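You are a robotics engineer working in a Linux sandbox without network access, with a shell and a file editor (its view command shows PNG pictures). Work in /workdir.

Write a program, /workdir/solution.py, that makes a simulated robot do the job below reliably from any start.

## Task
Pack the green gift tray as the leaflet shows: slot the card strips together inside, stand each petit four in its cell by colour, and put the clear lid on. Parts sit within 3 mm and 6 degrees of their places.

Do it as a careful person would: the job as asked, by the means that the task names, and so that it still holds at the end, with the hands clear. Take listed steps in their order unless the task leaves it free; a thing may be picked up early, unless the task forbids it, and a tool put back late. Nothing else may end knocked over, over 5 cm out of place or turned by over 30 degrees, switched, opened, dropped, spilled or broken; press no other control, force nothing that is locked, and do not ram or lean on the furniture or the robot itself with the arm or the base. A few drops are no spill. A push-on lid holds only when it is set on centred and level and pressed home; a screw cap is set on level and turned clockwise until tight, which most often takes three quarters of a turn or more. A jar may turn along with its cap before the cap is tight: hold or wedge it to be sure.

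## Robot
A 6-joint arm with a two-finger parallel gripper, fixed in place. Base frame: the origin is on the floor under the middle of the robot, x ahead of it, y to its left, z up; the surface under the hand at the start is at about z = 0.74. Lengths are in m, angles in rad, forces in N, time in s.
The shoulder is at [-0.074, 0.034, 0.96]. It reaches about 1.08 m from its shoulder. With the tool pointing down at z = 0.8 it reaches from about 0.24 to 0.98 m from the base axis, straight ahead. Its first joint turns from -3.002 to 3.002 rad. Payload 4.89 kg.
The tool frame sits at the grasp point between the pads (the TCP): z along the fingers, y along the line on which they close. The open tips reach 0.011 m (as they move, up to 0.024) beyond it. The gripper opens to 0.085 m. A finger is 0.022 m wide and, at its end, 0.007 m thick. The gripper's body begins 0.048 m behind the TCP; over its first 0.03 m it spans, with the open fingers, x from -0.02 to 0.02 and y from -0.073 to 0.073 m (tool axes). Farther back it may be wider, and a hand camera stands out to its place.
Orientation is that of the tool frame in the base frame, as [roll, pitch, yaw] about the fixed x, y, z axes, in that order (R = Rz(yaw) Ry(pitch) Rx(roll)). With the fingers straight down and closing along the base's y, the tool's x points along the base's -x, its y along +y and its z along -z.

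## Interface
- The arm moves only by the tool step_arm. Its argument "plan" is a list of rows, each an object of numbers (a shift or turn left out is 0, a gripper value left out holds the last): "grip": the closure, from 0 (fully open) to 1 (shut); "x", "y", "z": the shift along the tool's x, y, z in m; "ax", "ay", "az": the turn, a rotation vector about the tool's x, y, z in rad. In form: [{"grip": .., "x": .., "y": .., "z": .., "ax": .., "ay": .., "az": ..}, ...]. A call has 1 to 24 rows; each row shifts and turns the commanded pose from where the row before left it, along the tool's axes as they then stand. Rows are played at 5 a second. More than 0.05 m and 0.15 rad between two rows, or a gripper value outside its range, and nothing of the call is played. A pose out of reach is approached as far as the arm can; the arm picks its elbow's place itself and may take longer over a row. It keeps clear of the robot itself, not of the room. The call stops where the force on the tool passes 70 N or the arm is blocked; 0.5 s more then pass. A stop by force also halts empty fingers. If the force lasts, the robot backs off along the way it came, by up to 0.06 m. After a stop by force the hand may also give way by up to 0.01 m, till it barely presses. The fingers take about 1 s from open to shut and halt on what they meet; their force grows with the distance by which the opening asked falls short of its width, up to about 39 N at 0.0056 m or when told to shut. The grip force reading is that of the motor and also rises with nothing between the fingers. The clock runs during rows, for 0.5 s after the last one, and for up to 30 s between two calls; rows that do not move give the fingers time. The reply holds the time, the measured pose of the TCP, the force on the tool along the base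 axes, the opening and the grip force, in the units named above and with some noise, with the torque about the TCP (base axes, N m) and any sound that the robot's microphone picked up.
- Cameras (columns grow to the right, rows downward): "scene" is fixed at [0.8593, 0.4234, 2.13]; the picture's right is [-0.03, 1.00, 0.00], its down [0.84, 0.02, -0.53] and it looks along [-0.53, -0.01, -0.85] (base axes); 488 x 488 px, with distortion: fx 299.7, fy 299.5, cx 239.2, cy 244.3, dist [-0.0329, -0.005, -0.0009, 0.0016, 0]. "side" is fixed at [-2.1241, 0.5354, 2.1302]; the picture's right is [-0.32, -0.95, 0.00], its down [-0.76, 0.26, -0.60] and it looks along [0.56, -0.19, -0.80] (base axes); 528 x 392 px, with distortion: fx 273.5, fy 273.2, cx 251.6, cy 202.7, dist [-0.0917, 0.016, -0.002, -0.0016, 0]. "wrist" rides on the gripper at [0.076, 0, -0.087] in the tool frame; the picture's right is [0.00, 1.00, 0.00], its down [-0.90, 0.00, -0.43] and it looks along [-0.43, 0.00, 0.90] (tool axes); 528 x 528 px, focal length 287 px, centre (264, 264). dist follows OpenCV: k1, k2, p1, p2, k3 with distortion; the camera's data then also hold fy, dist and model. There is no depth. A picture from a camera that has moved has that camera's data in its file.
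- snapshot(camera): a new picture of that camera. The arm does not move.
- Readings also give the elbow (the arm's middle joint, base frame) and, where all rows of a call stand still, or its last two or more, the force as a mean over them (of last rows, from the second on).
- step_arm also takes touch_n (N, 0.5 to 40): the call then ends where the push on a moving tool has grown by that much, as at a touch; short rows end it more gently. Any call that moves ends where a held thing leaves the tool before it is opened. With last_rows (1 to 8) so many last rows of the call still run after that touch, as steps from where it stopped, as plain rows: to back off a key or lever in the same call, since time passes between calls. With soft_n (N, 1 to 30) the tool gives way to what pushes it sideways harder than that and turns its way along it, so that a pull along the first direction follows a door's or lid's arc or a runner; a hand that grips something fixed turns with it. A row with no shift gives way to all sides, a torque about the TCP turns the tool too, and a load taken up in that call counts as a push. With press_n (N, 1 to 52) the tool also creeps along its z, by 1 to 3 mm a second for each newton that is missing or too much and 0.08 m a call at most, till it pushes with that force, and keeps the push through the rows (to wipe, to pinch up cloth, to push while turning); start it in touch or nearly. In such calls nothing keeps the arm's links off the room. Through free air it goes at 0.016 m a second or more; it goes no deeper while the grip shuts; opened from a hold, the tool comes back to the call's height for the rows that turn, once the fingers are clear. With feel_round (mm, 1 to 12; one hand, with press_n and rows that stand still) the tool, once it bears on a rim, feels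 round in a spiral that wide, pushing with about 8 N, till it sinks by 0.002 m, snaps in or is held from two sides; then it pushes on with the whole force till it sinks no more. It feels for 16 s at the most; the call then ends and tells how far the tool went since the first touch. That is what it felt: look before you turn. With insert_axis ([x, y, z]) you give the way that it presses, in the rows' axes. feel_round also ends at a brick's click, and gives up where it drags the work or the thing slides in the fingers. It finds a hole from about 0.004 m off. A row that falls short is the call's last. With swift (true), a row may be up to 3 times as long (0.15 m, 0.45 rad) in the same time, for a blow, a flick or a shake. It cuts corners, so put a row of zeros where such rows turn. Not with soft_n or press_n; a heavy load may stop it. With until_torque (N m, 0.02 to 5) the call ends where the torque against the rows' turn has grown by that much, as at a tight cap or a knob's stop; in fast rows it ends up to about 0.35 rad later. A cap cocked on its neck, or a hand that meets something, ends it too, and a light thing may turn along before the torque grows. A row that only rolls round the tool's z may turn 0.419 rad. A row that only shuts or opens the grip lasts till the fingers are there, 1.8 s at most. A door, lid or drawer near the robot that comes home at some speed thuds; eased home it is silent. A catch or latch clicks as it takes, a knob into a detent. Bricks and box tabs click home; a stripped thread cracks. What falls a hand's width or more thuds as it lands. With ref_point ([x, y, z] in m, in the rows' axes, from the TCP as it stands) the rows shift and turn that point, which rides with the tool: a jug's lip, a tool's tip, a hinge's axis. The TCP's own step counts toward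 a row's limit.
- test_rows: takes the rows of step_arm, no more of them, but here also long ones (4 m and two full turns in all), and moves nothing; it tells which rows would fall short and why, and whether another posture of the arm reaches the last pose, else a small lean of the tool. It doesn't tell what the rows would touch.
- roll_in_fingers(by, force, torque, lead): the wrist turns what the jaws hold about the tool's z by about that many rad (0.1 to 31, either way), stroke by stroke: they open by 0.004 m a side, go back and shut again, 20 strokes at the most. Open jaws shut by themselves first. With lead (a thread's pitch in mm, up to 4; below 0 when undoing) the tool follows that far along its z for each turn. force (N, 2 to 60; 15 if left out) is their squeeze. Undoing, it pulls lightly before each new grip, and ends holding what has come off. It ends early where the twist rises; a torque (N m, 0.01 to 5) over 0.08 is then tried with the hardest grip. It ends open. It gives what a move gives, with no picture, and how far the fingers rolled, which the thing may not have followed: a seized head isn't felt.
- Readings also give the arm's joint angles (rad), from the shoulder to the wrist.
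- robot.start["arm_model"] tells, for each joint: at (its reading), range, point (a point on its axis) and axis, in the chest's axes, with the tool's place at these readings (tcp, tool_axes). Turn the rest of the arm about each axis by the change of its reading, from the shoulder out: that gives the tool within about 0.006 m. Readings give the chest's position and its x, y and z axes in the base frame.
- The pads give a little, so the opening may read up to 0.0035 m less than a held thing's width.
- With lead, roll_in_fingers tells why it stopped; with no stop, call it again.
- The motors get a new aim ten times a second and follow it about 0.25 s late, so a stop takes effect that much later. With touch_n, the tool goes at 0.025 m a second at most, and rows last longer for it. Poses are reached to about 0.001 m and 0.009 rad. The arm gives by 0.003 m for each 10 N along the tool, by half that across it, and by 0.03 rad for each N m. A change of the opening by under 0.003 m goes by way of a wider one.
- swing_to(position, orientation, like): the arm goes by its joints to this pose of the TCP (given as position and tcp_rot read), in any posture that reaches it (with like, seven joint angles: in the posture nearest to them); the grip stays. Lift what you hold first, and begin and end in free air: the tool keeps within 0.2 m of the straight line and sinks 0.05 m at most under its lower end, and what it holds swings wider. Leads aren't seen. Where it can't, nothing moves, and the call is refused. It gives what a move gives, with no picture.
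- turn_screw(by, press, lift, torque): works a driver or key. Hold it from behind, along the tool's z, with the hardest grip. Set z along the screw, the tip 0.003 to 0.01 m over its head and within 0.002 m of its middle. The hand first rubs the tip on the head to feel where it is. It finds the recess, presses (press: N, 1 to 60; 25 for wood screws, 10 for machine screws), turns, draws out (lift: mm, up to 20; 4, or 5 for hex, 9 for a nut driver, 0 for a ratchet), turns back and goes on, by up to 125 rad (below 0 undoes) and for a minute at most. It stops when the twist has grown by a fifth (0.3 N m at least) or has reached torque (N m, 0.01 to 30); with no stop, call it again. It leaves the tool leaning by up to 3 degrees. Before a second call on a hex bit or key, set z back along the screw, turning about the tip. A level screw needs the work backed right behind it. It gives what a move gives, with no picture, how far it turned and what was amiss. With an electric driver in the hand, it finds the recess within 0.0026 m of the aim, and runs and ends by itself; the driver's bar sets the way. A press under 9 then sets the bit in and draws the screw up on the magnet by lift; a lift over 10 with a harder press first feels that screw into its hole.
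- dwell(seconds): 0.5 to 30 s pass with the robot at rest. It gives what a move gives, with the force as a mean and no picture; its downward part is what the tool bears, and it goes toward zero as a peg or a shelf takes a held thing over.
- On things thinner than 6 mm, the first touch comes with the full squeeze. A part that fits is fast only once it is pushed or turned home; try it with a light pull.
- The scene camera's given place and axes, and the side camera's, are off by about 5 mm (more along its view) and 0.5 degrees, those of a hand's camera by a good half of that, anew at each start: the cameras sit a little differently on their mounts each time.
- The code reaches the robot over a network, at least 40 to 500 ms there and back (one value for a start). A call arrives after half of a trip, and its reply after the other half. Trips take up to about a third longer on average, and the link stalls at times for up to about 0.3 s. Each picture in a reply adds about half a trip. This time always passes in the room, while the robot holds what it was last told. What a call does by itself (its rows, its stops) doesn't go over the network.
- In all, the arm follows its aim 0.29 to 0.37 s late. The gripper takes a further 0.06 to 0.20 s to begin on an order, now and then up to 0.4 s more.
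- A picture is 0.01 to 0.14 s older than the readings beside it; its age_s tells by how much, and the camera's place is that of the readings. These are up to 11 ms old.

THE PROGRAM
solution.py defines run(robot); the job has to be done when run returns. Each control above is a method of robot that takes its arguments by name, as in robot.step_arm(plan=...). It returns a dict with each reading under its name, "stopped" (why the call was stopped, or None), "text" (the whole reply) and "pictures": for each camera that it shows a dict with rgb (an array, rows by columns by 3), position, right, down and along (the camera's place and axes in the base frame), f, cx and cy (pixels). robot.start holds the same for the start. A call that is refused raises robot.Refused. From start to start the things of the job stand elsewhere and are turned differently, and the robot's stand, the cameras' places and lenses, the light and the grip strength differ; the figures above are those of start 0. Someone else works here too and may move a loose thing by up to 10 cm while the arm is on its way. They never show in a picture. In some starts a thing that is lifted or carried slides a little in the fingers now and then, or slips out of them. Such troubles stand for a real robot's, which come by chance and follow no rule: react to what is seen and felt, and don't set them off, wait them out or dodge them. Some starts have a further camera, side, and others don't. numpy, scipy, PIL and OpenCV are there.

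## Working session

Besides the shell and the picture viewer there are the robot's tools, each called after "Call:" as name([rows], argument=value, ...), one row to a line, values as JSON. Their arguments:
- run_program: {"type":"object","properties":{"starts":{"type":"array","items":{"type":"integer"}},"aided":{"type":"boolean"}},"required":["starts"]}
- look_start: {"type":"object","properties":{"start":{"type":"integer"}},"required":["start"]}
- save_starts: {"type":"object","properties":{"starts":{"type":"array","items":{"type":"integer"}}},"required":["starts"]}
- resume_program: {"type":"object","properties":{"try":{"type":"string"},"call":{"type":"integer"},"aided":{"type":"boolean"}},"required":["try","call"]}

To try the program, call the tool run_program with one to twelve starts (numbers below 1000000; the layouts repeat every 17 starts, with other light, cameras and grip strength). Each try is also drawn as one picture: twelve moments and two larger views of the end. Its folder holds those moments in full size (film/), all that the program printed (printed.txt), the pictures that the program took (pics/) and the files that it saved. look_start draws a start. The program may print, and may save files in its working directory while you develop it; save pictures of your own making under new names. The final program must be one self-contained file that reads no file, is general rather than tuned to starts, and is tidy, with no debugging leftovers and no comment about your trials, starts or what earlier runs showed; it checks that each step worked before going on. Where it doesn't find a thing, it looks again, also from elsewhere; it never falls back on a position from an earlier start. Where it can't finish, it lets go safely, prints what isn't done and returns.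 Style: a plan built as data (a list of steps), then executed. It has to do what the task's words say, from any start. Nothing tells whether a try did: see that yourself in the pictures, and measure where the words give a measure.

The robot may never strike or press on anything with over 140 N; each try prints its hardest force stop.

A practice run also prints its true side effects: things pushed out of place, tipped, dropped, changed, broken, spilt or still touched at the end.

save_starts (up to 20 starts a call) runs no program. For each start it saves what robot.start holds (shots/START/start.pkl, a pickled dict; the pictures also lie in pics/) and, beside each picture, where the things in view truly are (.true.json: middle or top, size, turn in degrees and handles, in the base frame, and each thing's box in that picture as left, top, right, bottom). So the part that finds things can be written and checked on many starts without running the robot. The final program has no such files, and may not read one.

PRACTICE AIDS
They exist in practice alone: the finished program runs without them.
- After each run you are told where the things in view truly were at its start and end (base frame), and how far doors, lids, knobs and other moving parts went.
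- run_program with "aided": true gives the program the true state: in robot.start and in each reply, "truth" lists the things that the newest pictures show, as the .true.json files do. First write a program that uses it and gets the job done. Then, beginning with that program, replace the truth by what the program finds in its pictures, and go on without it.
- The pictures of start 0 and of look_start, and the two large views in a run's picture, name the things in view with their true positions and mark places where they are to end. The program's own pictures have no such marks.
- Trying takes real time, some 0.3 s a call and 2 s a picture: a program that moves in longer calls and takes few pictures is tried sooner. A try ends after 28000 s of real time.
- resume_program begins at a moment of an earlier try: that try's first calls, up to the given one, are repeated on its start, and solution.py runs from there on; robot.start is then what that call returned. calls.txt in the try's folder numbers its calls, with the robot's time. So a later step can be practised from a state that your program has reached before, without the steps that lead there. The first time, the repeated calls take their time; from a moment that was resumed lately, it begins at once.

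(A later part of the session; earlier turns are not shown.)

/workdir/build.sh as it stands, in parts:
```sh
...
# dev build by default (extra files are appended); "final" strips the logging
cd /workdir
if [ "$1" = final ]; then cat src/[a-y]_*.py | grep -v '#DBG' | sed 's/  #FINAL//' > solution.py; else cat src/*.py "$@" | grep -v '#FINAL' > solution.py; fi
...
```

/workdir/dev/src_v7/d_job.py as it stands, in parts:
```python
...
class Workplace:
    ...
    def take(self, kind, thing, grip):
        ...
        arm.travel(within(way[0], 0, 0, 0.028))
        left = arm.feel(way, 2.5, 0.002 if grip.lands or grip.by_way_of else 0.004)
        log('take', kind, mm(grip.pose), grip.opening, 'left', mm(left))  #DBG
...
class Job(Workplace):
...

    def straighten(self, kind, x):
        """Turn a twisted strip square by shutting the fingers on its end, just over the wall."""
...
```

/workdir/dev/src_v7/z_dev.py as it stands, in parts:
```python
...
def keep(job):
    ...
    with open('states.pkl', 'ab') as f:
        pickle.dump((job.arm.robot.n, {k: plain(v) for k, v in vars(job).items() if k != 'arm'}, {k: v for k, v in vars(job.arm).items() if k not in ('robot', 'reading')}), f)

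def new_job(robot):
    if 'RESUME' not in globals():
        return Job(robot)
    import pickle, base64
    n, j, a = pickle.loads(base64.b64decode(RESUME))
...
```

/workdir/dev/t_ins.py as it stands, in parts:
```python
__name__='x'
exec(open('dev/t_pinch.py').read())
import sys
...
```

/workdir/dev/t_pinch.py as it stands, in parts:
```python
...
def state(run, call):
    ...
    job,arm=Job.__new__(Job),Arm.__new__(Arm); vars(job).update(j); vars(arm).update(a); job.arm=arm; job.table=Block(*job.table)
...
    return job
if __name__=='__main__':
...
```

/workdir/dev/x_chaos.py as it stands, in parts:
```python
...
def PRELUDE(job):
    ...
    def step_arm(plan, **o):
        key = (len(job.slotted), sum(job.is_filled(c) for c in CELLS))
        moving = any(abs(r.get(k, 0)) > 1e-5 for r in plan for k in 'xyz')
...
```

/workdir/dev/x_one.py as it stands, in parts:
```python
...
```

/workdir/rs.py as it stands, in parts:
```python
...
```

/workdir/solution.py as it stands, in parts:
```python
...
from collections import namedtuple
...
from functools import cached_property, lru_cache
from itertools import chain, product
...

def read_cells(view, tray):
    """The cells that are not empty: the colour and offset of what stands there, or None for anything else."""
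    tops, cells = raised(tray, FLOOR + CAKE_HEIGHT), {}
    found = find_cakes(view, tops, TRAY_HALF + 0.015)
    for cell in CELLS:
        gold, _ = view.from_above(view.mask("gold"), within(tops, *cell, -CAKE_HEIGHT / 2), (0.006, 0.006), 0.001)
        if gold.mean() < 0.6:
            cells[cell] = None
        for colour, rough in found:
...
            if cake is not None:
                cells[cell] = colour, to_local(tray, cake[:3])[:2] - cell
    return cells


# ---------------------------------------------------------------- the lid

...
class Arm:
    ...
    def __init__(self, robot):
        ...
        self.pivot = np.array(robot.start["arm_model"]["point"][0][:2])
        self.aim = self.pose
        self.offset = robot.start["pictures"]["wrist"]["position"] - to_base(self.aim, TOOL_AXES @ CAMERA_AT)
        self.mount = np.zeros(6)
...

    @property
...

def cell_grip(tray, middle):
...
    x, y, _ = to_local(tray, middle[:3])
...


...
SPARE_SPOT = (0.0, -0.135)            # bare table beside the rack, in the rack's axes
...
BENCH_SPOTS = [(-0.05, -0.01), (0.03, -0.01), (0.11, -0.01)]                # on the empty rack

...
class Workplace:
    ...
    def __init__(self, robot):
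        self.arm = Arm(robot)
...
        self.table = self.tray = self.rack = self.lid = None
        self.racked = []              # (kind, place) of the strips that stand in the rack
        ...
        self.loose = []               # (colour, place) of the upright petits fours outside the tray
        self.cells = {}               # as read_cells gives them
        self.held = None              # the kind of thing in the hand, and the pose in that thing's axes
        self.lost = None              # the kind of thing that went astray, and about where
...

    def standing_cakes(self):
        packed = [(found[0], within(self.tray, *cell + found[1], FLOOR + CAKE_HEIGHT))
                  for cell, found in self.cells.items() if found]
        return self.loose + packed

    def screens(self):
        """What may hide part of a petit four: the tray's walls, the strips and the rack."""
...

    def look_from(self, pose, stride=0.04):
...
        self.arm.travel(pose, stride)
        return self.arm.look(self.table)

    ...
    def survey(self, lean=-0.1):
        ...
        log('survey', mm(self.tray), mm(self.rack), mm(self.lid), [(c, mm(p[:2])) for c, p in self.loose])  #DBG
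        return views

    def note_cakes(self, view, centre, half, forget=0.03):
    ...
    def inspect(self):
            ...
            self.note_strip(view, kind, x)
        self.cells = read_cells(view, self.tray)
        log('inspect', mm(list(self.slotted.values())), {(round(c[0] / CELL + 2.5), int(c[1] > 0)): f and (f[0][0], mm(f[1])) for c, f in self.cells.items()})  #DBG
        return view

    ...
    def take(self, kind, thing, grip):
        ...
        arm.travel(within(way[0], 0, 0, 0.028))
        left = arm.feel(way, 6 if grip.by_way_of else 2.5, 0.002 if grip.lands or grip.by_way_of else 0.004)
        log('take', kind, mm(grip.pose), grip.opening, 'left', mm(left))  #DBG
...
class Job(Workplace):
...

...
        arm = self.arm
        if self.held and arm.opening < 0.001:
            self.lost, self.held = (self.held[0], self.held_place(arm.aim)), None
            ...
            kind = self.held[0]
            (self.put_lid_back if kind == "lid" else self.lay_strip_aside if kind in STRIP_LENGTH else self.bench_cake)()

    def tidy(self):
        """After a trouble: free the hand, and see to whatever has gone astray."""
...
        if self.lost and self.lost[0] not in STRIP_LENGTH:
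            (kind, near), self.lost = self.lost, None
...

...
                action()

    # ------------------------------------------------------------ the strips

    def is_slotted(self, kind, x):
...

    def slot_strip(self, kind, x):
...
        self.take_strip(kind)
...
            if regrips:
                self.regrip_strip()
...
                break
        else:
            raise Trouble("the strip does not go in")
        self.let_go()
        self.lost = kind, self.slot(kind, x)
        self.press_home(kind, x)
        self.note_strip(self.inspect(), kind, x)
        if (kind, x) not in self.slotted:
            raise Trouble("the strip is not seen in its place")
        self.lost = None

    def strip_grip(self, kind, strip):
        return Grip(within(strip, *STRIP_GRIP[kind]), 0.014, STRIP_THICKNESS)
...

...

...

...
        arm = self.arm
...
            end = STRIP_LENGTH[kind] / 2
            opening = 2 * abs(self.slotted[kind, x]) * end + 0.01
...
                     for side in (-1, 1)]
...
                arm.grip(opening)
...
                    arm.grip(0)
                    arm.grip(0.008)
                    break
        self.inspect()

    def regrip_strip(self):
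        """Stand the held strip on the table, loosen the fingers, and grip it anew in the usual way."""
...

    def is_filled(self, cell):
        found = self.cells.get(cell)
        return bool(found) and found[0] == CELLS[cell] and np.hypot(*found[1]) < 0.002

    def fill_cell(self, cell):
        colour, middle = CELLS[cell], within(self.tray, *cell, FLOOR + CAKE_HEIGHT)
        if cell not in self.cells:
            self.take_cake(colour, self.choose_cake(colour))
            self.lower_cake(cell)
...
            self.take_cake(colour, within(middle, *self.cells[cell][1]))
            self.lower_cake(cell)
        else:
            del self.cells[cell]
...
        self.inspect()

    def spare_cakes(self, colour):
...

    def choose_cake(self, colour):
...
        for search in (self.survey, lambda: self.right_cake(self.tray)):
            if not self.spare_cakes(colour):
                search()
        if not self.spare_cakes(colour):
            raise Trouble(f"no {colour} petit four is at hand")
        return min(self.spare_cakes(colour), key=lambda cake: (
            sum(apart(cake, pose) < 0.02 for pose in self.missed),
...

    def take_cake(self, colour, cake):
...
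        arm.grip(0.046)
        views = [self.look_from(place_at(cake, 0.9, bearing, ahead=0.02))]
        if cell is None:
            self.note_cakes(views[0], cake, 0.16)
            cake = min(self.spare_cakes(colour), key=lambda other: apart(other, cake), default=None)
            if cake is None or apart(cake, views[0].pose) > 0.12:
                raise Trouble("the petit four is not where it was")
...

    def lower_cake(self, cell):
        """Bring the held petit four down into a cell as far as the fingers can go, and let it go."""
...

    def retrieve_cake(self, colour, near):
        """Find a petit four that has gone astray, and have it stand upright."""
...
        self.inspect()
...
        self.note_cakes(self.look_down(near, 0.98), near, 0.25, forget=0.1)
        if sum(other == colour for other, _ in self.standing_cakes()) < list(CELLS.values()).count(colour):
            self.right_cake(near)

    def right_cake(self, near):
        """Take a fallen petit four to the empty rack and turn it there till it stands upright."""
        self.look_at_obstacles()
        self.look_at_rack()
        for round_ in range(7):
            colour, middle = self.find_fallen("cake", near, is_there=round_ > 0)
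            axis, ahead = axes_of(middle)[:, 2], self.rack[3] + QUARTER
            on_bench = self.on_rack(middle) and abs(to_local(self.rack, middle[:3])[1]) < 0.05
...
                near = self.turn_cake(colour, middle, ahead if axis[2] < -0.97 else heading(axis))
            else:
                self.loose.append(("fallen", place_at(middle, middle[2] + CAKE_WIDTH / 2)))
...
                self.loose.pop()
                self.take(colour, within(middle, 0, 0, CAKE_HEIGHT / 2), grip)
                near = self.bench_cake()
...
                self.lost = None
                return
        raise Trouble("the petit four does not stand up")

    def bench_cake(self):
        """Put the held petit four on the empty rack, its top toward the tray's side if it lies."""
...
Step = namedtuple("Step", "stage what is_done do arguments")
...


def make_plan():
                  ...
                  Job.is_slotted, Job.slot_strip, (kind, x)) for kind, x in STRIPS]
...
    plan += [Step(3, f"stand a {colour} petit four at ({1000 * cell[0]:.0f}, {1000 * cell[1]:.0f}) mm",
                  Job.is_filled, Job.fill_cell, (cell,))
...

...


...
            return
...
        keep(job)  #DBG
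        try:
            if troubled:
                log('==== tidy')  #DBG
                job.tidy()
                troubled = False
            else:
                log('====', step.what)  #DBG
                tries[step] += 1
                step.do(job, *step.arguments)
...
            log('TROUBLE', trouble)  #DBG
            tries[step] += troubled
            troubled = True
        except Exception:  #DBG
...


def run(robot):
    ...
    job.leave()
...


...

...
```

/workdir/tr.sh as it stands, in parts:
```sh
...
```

```bash
cd /workdir && cat > /tmp/e9.py <<'EOF'
import sys; sys.path.insert(0,'/workdir')
from ed import *
between('b', "def read_cells(view, tray):", "# ---------------------------------------------------------------- the lid", '''def read_cells(view, tray):
    """The cells that are not empty: the colour and offset of what stands there, or None for anything else."""
    tops, cells = raised(tray, FLOOR + CAKE_HEIGHT), {}
    found = find_cakes(view, tops, TRAY_HALF + 0.015)
    for cell in CELLS:
        gold, _ = view.from_above(view.mask("gold"), within(tops, *cell, -CAKE_HEIGHT / 2), (0.006, 0.006), 0.001)
        if gold.mean() < 0.6:
            cells[cell] = None
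        for colour, rough in found:
            cake = fit_ring([view], colour, rough, FIXED) if apart(rough, within(tops, *cell)) < 0.018 else None
            if cake is not None:
                cells[cell] = colour, to_local(tray, cake[:3])[:2] - cell
    return cells


''')
sub('d', "        self.empty, self.packed = set(), set()          # cells\n", "        self.cells = {}               # as read_cells gives them\n")
between('d', "    def standing_cakes(self):", "    def screens(self):", '''    def standing_cakes(self):
        packed = [(found[0], within(self.tray, *cell + found[1], FLOOR + CAKE_HEIGHT))
                  for cell, found in self.cells.items() if found]
        return self.loose + packed

''')
between('d', "        self.empty, self.packed = read_cells(view, self.tray)", "        return view\n", '''        self.cells = read_cells(view, self.tray)
        log('inspect', mm(list(self.slotted.values())), {(round(c[0] / CELL + 2.5), int(c[1] > 0)): f and (f[0][0], mm(f[1])) for c, f in self.cells.items()})  #DBG
''')
sub('d', '''    def look_from(self, pose, stride=0.04):
        self.arm.travel(pose, stride)
''', '''    def look_from(self, pose, stride=0.04):
        """A view from a pose, or from as near to it as the room's wall beyond the rack allows."""
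        if self.table is not None:
            too_far = WALL_ROOM - self.table.half[1] - to_local(self.table.place, pose[:3])[1]
            pose = pose + np.r_[axes_of(self.table.place)[:, 1] * max(too_far, 0), 0, 0, 0]
        self.arm.travel(pose, stride)
''')
sub('d', "BENCH_SPOTS = [", "WALL_ROOM = 0.08                      # that the wrist needs at the right end of the table\nBENCH_SPOTS = [")
between('d', "    def is_slotted(self, kind, x):", "    def strip_grip(self, kind, strip):", '''    def is_slotted(self, kind, x):
        return (kind, x) in self.slotted

    def slot_strip(self, kind, x):
        """Once a strip is between the walls it is let go: if it is askew there, lifting it would lift the tray."""
        self.take_strip(kind)
        for regrips in range(3):
            if regrips:
                self.regrip_strip()
            if self.lower_strip(kind, x) < 0.0165:
                break
        else:
            raise Trouble("the strip does not go in")
        self.let_go()
        self.lost = kind, self.slot(kind, x)
        self.press_home(kind, x)
        self.note_strip(self.inspect(), kind, x)
        if (kind, x) not in self.slotted:
            raise Trouble("the strip is not seen in its place")
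        self.lost = None

''')
between('d', "    def straighten(self, kind, x):", "    def regrip_strip(self):", '''    def twisted_strips(self):
        return [strip for strip, twist in self.slotted.items() if abs(twist) > 0.06]

    def is_square(self):
        return not self.twisted_strips()

    def square_strips(self):
        """Turn twisted strips square by shutting the fingers on one of their ends, just over the wall."""
        arm = self.arm
        for kind, x in self.twisted_strips():
            end = STRIP_LENGTH[kind] / 2
            opening = 2 * abs(self.slotted[kind, x]) * end + 0.01
            grips = [Grip(within(self.slot(kind, x), side * (end + 0.006), 0, tip_reach(0) - 0.004), opening, 0)
                     for side in (-1, 1)]
            cakes = [cake_block(cake) for _, cake in self.standing_cakes()]
            for grip in sorted(grips, key=lambda grip: -room(grip, cakes)):
                arm.grip(opening)
                arm.travel(raised(grip.pose, 0.02))
                if arm.feel([grip.pose], 2) < 0.0015:
                    arm.grip(0)
                    arm.grip(0.008)
                    break
        self.inspect()

''')
between('d', "    def is_filled(self, cell):", "    def lower_cake(self, cell):", '''    def is_filled(self, cell):
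        found = self.cells.get(cell)
        return bool(found) and found[0] == CELLS[cell] and np.hypot(*found[1]) < 0.002

    def fill_cell(self, cell):
        colour, middle = CELLS[cell], within(self.tray, *cell, FLOOR + CAKE_HEIGHT)
        if cell not in self.cells:
            self.take_cake(colour, self.choose_cake(colour))
            self.lower_cake(cell)
        elif self.cells[cell] and self.cells[cell][0] == colour and len(self.missed) % 4 < 3:
            self.take_cake(colour, within(middle, *self.cells[cell][1]))
            self.lower_cake(cell)
        else:
            del self.cells[cell]
            self.right_cake(middle)
        self.inspect()

    def spare_cakes(self, colour):
        """The upright petits fours of a colour that are not in a cell of that colour."""
        return [cake for other, cake in self.standing_cakes() if other == colour != CELLS.get(self.cell_of(cake))]

    def choose_cake(self, colour):
        """A spare petit four: rather none that was just missed, rather one that is in the way, else the nearest."""
        for search in (self.survey, lambda: self.right_cake(self.tray)):
            if not self.spare_cakes(colour):
                search()
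        if not self.spare_cakes(colour):
            raise Trouble(f"no {colour} petit four is at hand")
        return min(self.spare_cakes(colour), key=lambda cake: (
            sum(apart(cake, pose) < 0.02 for pose in self.missed),
            not (self.on_rack(cake) or self.cell_of(cake)), self.arm.polar(cake)[0]))

    def take_cake(self, colour, cake):
        arm, bearing, cell = self.arm, self.arm.polar(cake)[1], self.cell_of(cake)
        arm.grip(0.046)
        views = [self.look_from(place_at(cake, 0.9, bearing, ahead=0.02))]
        if cell is None:
            self.note_cakes(views[0], cake, 0.16)
            cake = min(self.spare_cakes(colour), key=lambda other: apart(other, cake), default=None)
            if cake is None or apart(cake, views[0].pose) > 0.12:
                raise Trouble("the petit four is not where it was")
        views.append(self.look_from(place_at(cake, 0.83, bearing, ahead=-0.01)))
        seen = fit_ring(views, colour, place_at(cake, cake[2]), 0.005)
        log('ring', colour, None if seen is None else mm(seen[:3]), fit_ring.last)  #DBG
        if seen is None:
            self.loose = [other for other in self.loose if other[1] is not cake]
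            self.missed.append(cake)
            self.lost = colour, cake
            raise Trouble("the petit four is not clearly seen")
        grip = self.cake_grip(raised(seen, -CAKE_HEIGHT / 2))
        self.take(colour, place_at(seen, seen[2], grip.pose[3]), grip)
        self.loose = [other for other in self.loose if apart(other[1], seen) > 0.02]
        self.cells.pop(cell, None)

    def cake_grip(self, middle):
        """The best grip on a petit four. In a cell, only one that lies or stands on its head has a hold over the grid."""
        arm, axis = self.arm, axes_of(middle)[:, 2]
        in_cell = self.cell_of(middle) and middle[2] < TABLE + GRID_TOP - 0.004
        if abs(axis[2]) < 0.3:
            axis = axes_of(place_at(middle, 0, heading(axis)))[:, 0]
        if in_cell and axis[2] >= 0:
            middle = np.r_[middle[:2], TABLE + FLOOR + CAKE_WIDTH / 2, middle[3:]]
        grips = [grip._replace(pose=arm.leaning_out(grip.pose, tip_reach(grip.width)))
                 for grip in cake_grips(middle[:3], axis, arm.polar(middle)[1])]
        grip = best_grip(grips, self.blocks(but=middle), self.missed)
        if in_cell and (grip is None or axis[2] > 0.95 or len(self.missed) % 3 == 2):
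            return cell_grip(self.tray, middle)
        if grip is None:
            self.missed.append(middle)
            raise Trouble("there is no room to grip the petit four")
        return grip

''')
between('d', "    def retrieve_cake(self, colour, near):", "    def bench_cake(self):", '''    def retrieve_cake(self, colour, near):
        """Find a petit four that has gone astray, and have it stand upright."""
        packed = {cell: self.cells[cell] for cell in CELLS if self.is_filled(cell)}
        self.inspect()
        self.cells.update({cell: packed[cell] for cell in packed if not self.cells.get(cell)})    # hidden under it
        self.note_cakes(self.look_down(near, 0.98), near, 0.25, forget=0.1)
        if sum(other == colour for other, _ in self.standing_cakes()) < list(CELLS.values()).count(colour):
            self.right_cake(near)

    def right_cake(self, near):
        """Take a fallen petit four to the empty rack and turn it there till it stands upright."""
        self.look_at_obstacles()
        self.look_at_rack()
        for round_ in range(7):
            colour, middle = self.find_fallen("cake", near, is_there=round_ > 0)
            axis, ahead = axes_of(middle)[:, 2], self.rack[3] + QUARTER
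            on_bench = self.on_rack(middle) and abs(to_local(self.rack, middle[:3])[1]) < 0.05
            self.lost = (colour, middle) if on_bench else None
            if on_bench and axis[2] < 0.5 and (axis[2] < -0.97 or np.cos(heading(axis) - ahead) > 0.8):
                near = self.turn_cake(colour, middle, ahead if axis[2] < -0.97 else heading(axis))
            else:
                self.loose.append(("fallen", place_at(middle, middle[2] + CAKE_WIDTH / 2)))
                grip = self.cake_grip(middle)     # without room for one, it stays noted as being in the way
                self.loose.pop()
                self.take(colour, within(middle, 0, 0, CAKE_HEIGHT / 2), grip)
                near = self.bench_cake()
            self.note_cakes(self.look_down(near, 0.9), near, 0.05)
            if any(apart(cake, near) < 0.03 for _, cake in self.loose):
                self.lost = None
                return
        raise Trouble("the petit four does not stand up")

''')
between('c', "def cell_grip(tray, middle):", "", '''def cell_grip(tray, middle):
    """A grip on a petit four in a cell: one finger first nudges it to the wall, to get down beside it."""
    x, y, _ = to_local(tray, middle[:3])
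    over, down = GRID_TOP + 0.0018, FLOOR + 0.0218
    path = [(min(abs(y), 0.032), over), (0.0355, over), (0.0355, down), (0.0315, down)]
    poses = [within(tray, x, np.sign(y) * out, height + tip_reach(0.04)) for out, height in path]
    return Grip(poses[-1], 0.04, CAKE_WIDTH, by_way_of=poses[:-1])
''')
sub('d', "left = arm.feel(way, 2.5, 0.002 if", "left = arm.feel(way, 6 if grip.by_way_of else 2.5, 0.002 if")
sub('d', '''    plan += [Step(3, f"stand a''', '''    plan += [Step(3, "set the strips square", Job.is_square, Job.square_strips, ())]
    plan += [Step(3, f"stand a''')
sub('c', "        self.mount = np.zeros(6)\n", "        self.mount = np.zeros(6)\n        self.knocks = 0\n")
sub('c', '''                self.aim = self.pose
                raise Trouble(stop or''', '''                self.aim = self.pose
                self.knocks += bool(stop) and "left the tool" not in stop
                raise Trouble(stop or''')
between('d', "def run(robot):", "", '''def carry_out(plan, job):
    """Keep doing the least tried open step of the earliest open stage, tidying up after any trouble."""
    tries, troubled = dict.fromkeys(plan, 0), False
    for _ in range(MOST_ROUNDS):
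        tries = {step: 0 if step.is_done(job, *step.arguments) else tries[step] for step in plan}
        step = min(open_steps(plan, job), key=lambda step: (step.stage, tries[step]), default=None)
        if step is None or tries[step] >= MOST_TRIES or job.arm.knocks >= MOST_KNOCKS:
            return
        if globals().get('STOP', lambda j: 0)(job): return  #DBG
        keep(job)  #DBG
        try:
            if troubled:
                log('==== tidy')  #DBG
                job.tidy()
                troubled = False
            else:
                log('====', step.what)  #DBG
                tries[step] += 1
                step.do(job, *step.arguments)
        except job.failures as trouble:
            log('TROUBLE', trouble)  #DBG
            tries[step] += troubled
            troubled = True
        except Exception:  #DBG
            import traceback; log('CRASH', traceback.format_exc()); print(traceback.format_exc()); return  #DBG


def run(robot):
    robot = Recorder(robot)  #DBG
    job, plan = Job(robot), make_plan()  #FINAL
    job, plan = new_job(robot), make_plan()  #DBG
    globals().get('PRELUDE', id)(job)  #DBG
    carry_out(plan, job)
    job.leave()
    if open_steps(plan, job):
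        if "STOP" not in globals() or not STOP(job): print("Not done:", "; ".join(step.what for step in open_steps(plan, job))[:100])  #DBG
        print("Not done:", "; ".join(step.what for step in open_steps(plan, job)))  #FINAL
''')
sub('d', '''def carry_out(''', '''def open_steps(plan, job):
    return [step for step in plan if not step.is_done(job, *step.arguments)]


def carry_out(''')
sub('d', "MOST_TRIES = 10\n", "MOST_TRIES = 10                       # of one step in a row\nMOST_ROUNDS = 150\nMOST_KNOCKS = 3\n")
sub('d', '''    def tidy(self):
        """After a trouble: free the hand, and see to whatever has gone astray."""
        arm = self.arm
''', '''    def free_hand(self):
        """Rise, and put down whatever is still held."""
        arm = self.arm
''')
sub('d', '''self.bench_cake)()
''', '''self.bench_cake)()

    def tidy(self):
        """After a trouble: free the hand, and see to whatever has gone astray."""
        self.free_hand()
''')
sub('d', '''    # ------------------------------------------------------------ the strips
''', '''    def leave(self):
        """End with the hand empty and clear of everything, as far as that can be done."""
        for action in (self.free_hand, lambda: self.arm.grip(0.05), lambda: self.arm.rise(1.0, 0.04)):
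            with suppress(*self.failures):
                action()

    # ------------------------------------------------------------ the strips
''')
sub('d', "        self.arm = Arm(robot)\n", "        self.arm = Arm(robot)\n        self.failures = Trouble, robot.Refused, np.linalg.LinAlgError, ValueError\n")
sub('a', "from functools import", "from contextlib import suppress\nfrom functools import")
sub('z', '''    if 'cells' in j:
        job.packed = {c for c, f in job.cells.items() if f and f[0] == CELLS[c] and np.hypot(*f[1]) < 0.002}
        job.empty = set(CELLS) - set(job.cells); del job.cells
''', '''    job.failures = Trouble, robot.Refused; arm.knocks = 0
    if 'cells' not in j: job.cells = {c: (CELLS[c], np.zeros(2)) for c in job.packed}
''')
sub('z', "if k != 'arm'}", "if k not in ('arm', 'failures')}")
sub('z', "        return Job(robot)\n", "        job = Job(robot); job.failures = Trouble, robot.Refused\n        return job\n")
sub('dev/x_chaos.py', "len(job.packed))", "sum(job.is_filled(c) for c in CELLS))")
sub('dev/x_one.py', "len(job.packed))", "sum(job.is_filled(c) for c in CELLS))")
sub('dev/t_pinch.py', '''    if 'cells' in j:
        job.packed = {c for c, f in job.cells.items() if f}
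        job.empty = set(CELLS) - set(job.cells)
''', '''    if 'cells' not in j: job.cells = {c: (CELLS[c], np.zeros(2)) for c in job.packed}
''')
EOF
python3 /tmp/e9.py && ./build.sh && python3 -m pyflakes solution.py 2>&1 | head -5
```

```text
1960 solution.py
python3.13: No module named pyflakes
```

Call:
run_program(starts=[37,2], aided=true)

```text
start 37: the program ran to its end; ended at 739 s after 408 calls; force stops 0; side effects: none; picture: runs/046_start37/film.png
truly, at the start (base frame, m): green gift tray middle [0.417, 0.418, 0.752], turned -43.0 degrees; long card strip middle [0.675, 0.165, 0.759], turned 57.0 degrees; short card strip middle [0.532, 0.174, 0.759], turned 57.0 degrees; short card strip middle [0.566, 0.152, 0.759], turned 57.0 degrees; short card strip middle [0.599, 0.131, 0.759], turned 57.0 degrees; short card strip middle [0.609, 0.292, 0.759], turned 57.0 degrees; short card strip middle [0.642, 0.27, 0.759], turned 57.0 degrees; brown chocolate petit four middle [0.081, 0.576, 0.761], turned -45.0 degrees; pink raspberry petit four middle [0.073, 0.491, 0.757], turned 73.0 degrees; green pistachio petit four middle [0.123, 0.446, 0.757], turned -60.0 degrees; brown chocolate petit four middle [0.068, 0.701, 0.757], turned 101.0 degrees; pink raspberry petit four middle [0.166, 0.576, 0.761], turned -45.0 degrees; green pistachio petit four middle [0.18, 0.509, 0.761], turned 167.0 degrees; green pistachio petit four middle [0.251, 0.576, 0.761], turned -45.0 degrees; pink raspberry petit four middle [0.209, 0.619, 0.761], turned -45.0 degrees; brown chocolate petit four middle [0.166, 0.661, 0.761], turned -45.0 degrees
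truly, at the end (base frame, m): green gift tray middle [0.422, 0.418, 0.752], turned -42.0 degrees; long card strip middle [0.421, 0.418, 0.757], turned -42.0 degrees; short card strip middle [0.351, 0.483, 0.757], turned 48.0 degrees; short card strip middle [0.386, 0.451, 0.757], turned 48.0 degrees; short card strip middle [0.422, 0.418, 0.757], turned 48.0 degrees; short card strip middle [0.457, 0.386, 0.757], turned 47.0 degrees; short card strip middle [0.493, 0.354, 0.757], turned 47.0 degrees; brown chocolate petit four middle [0.421, 0.452, 0.761], turned -88.0 degrees; pink raspberry petit four middle [0.384, 0.485, 0.761], turned 33.0 degrees; green pistachio petit four middle [0.349, 0.517, 0.761], turned -92.0 degrees; brown chocolate petit four middle [0.317, 0.481, 0.761], turned 63.0 degrees; pink raspberry petit four middle [0.491, 0.387, 0.761], turned -78.0 degrees; green pistachio petit four middle [0.456, 0.42, 0.761], turned 138.0 degrees; green pistachio petit four middle [0.388, 0.417, 0.761], turned -68.0 degrees; pink raspberry petit four middle [0.352, 0.45, 0.761], turned -74.0 degrees; brown chocolate petit four middle [0.526, 0.355, 0.761], turned -80.0 degrees

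start 2: the program ran to its end; ended at 1147 s after 565 calls; force stops 0; side effects: none; picture: runs/046_start2/film.png
truly, at the start (base frame, m): green gift tray middle [0.544, 0.58, 0.752], turned -63.0 degrees; long card strip middle [0.752, 0.293, 0.759], turned 53.0 degrees; short card strip middle [0.61, 0.312, 0.759], turned 53.0 degrees; short card strip middle [0.642, 0.288, 0.759], turned 53.0 degrees; short card strip middle [0.674, 0.264, 0.759], turned 53.0 degrees; short card strip middle [0.694, 0.424, 0.759], turned 53.0 degrees; short card strip middle [0.726, 0.4, 0.759], turned 53.0 degrees; brown chocolate petit four middle [0.033, 0.747, 0.757], turned -119.0 degrees; pink raspberry petit four middle [0.136, 0.651, 0.757], turned -118.0 degrees; green pistachio petit four middle [0.237, 0.633, 0.761], turned -45.0 degrees; brown chocolate petit four middle [0.194, 0.76, 0.761], turned -45.0 degrees; pink raspberry petit four middle [0.237, 0.718, 0.761], turned -45.0 degrees; green pistachio petit four middle [0.279, 0.675, 0.761], turned -45.0 degrees; green pistachio petit four middle [0.322, 0.718, 0.761], turned -45.0 degrees; pink raspberry petit four middle [0.279, 0.76, 0.761], turned -45.0 degrees; brown chocolate petit four middle [0.121, 0.946, 0.757], turned -17.0 degrees
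truly, at the end (base frame, m): green gift tray middle [0.549, 0.581, 0.752], turned -63.0 degrees; long card strip middle [0.549, 0.581, 0.757], turned -63.0 degrees; short card strip middle [0.506, 0.667, 0.757], turned 27.0 degrees; short card strip middle [0.527, 0.624, 0.757], turned 27.0 degrees; short card strip middle [0.57, 0.539, 0.757], turned 27.0 degrees; short card strip middle [0.591, 0.495, 0.757], turned 26.0 degrees; brown chocolate petit four middle [0.56, 0.614, 0.761], turned 176.0 degrees; pink raspberry petit four middle [0.537, 0.657, 0.761], turned -171.0 degrees; green pistachio petit four middle [0.58, 0.571, 0.761], turned -92.0 degrees; brown chocolate petit four middle [0.625, 0.486, 0.761], turned -99.0 degrees; pink raspberry petit four middle [0.602, 0.528, 0.761], turned -94.0 degrees; green pistachio petit four middle [0.516, 0.593, 0.761], turned -90.0 degrees; green pistachio petit four middle [0.58, 0.464, 0.761], turned -87.0 degrees; pink raspberry petit four middle [0.495, 0.635, 0.761], turned -92.0 degrees; brown chocolate petit four middle [0.538, 0.551, 0.761], turned -78.0 degrees; green pistachio petit four middle [0.517, 0.7, 0.761], turned 86.0 degrees
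```

```bash
cd /workdir; ./tr.sh 046_start37 046_start2; grep -h "^short_of\|^press_home" runs/046_*/log.txt | tr '\n' ' '; ./rs.py 046_start37
```

```text
== 046_start37
 T T T T T T T L T L T L T L T L T L T L T L T L T L T L T L T
end 408
== 046_start2
 T T T T T T T L T L T L T L T L T L T L T [slip 303] f3p(z760,u-0.05,0.07) f3p(z759,u-0.02,0.09) T [338 the fingers met something on the way down] T L T L T L f3p(z758,u-0.02,0.08) f3p(z758,u-0.07,0.08) T [slip 435] f3p(z758,u-0.1,0.08) f3p(z758,u-0.03,0.09) T f3p(z768,u-0.02,0.13) T T L T L T
end 565
short_of 0.5 press_home -0.1 short_of -0.0 press_home -0.2 short_of -0.1 press_home -0.2 short_of 6.2 press_home -0.1 short_of -0.1 press_home -0.1 short_of 0.1 press_home 0.1 short_of 0.1 press_home -0.2 short_of -0.1 press_home -0.2 short_of 0.1 press_home -0.1 short_of 0.2 press_home -0.1 short_of 0.1 press_home -0.3 short_of -0.1 press_home -0.1 [0, 24, 47, 70, 93, 116, 139, 162, 180, 198, 216, 235, 253, 271, 289, 307, 325, 343, 361, 379]
```

```bash
cd /workdir && cp -r src dev/src_v8 && ls && wc -l src/*.py && cat build.sh
```

```text
build.sh
dev
dev_mont.py
ed.py
ev.sh
lg.py
pics
pv.py
rs.py
runs
shots
sl.sh
solution.py
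src
start0
tr.sh
v
  414 src/a_core.py
  163 src/b_fallen.py
  209 src/b_find.py
  302 src/c_arm.py
  811 src/d_job.py
   63 src/z_dev.py
 1962 total
#!/bin/bash
# dev build by default (extra files are appended); "final" strips the logging
cd /workdir
if [ "$1" = final ]; then cat src/[a-y]_*.py | grep -v '#DBG' | sed 's/  #FINAL//' > solution.py; else cat src/*.py "$@" | grep -v '#FINAL' > solution.py; fi
python3 -m py_compile solution.py && wc -l solution.py; rm -rf __pycache__
```

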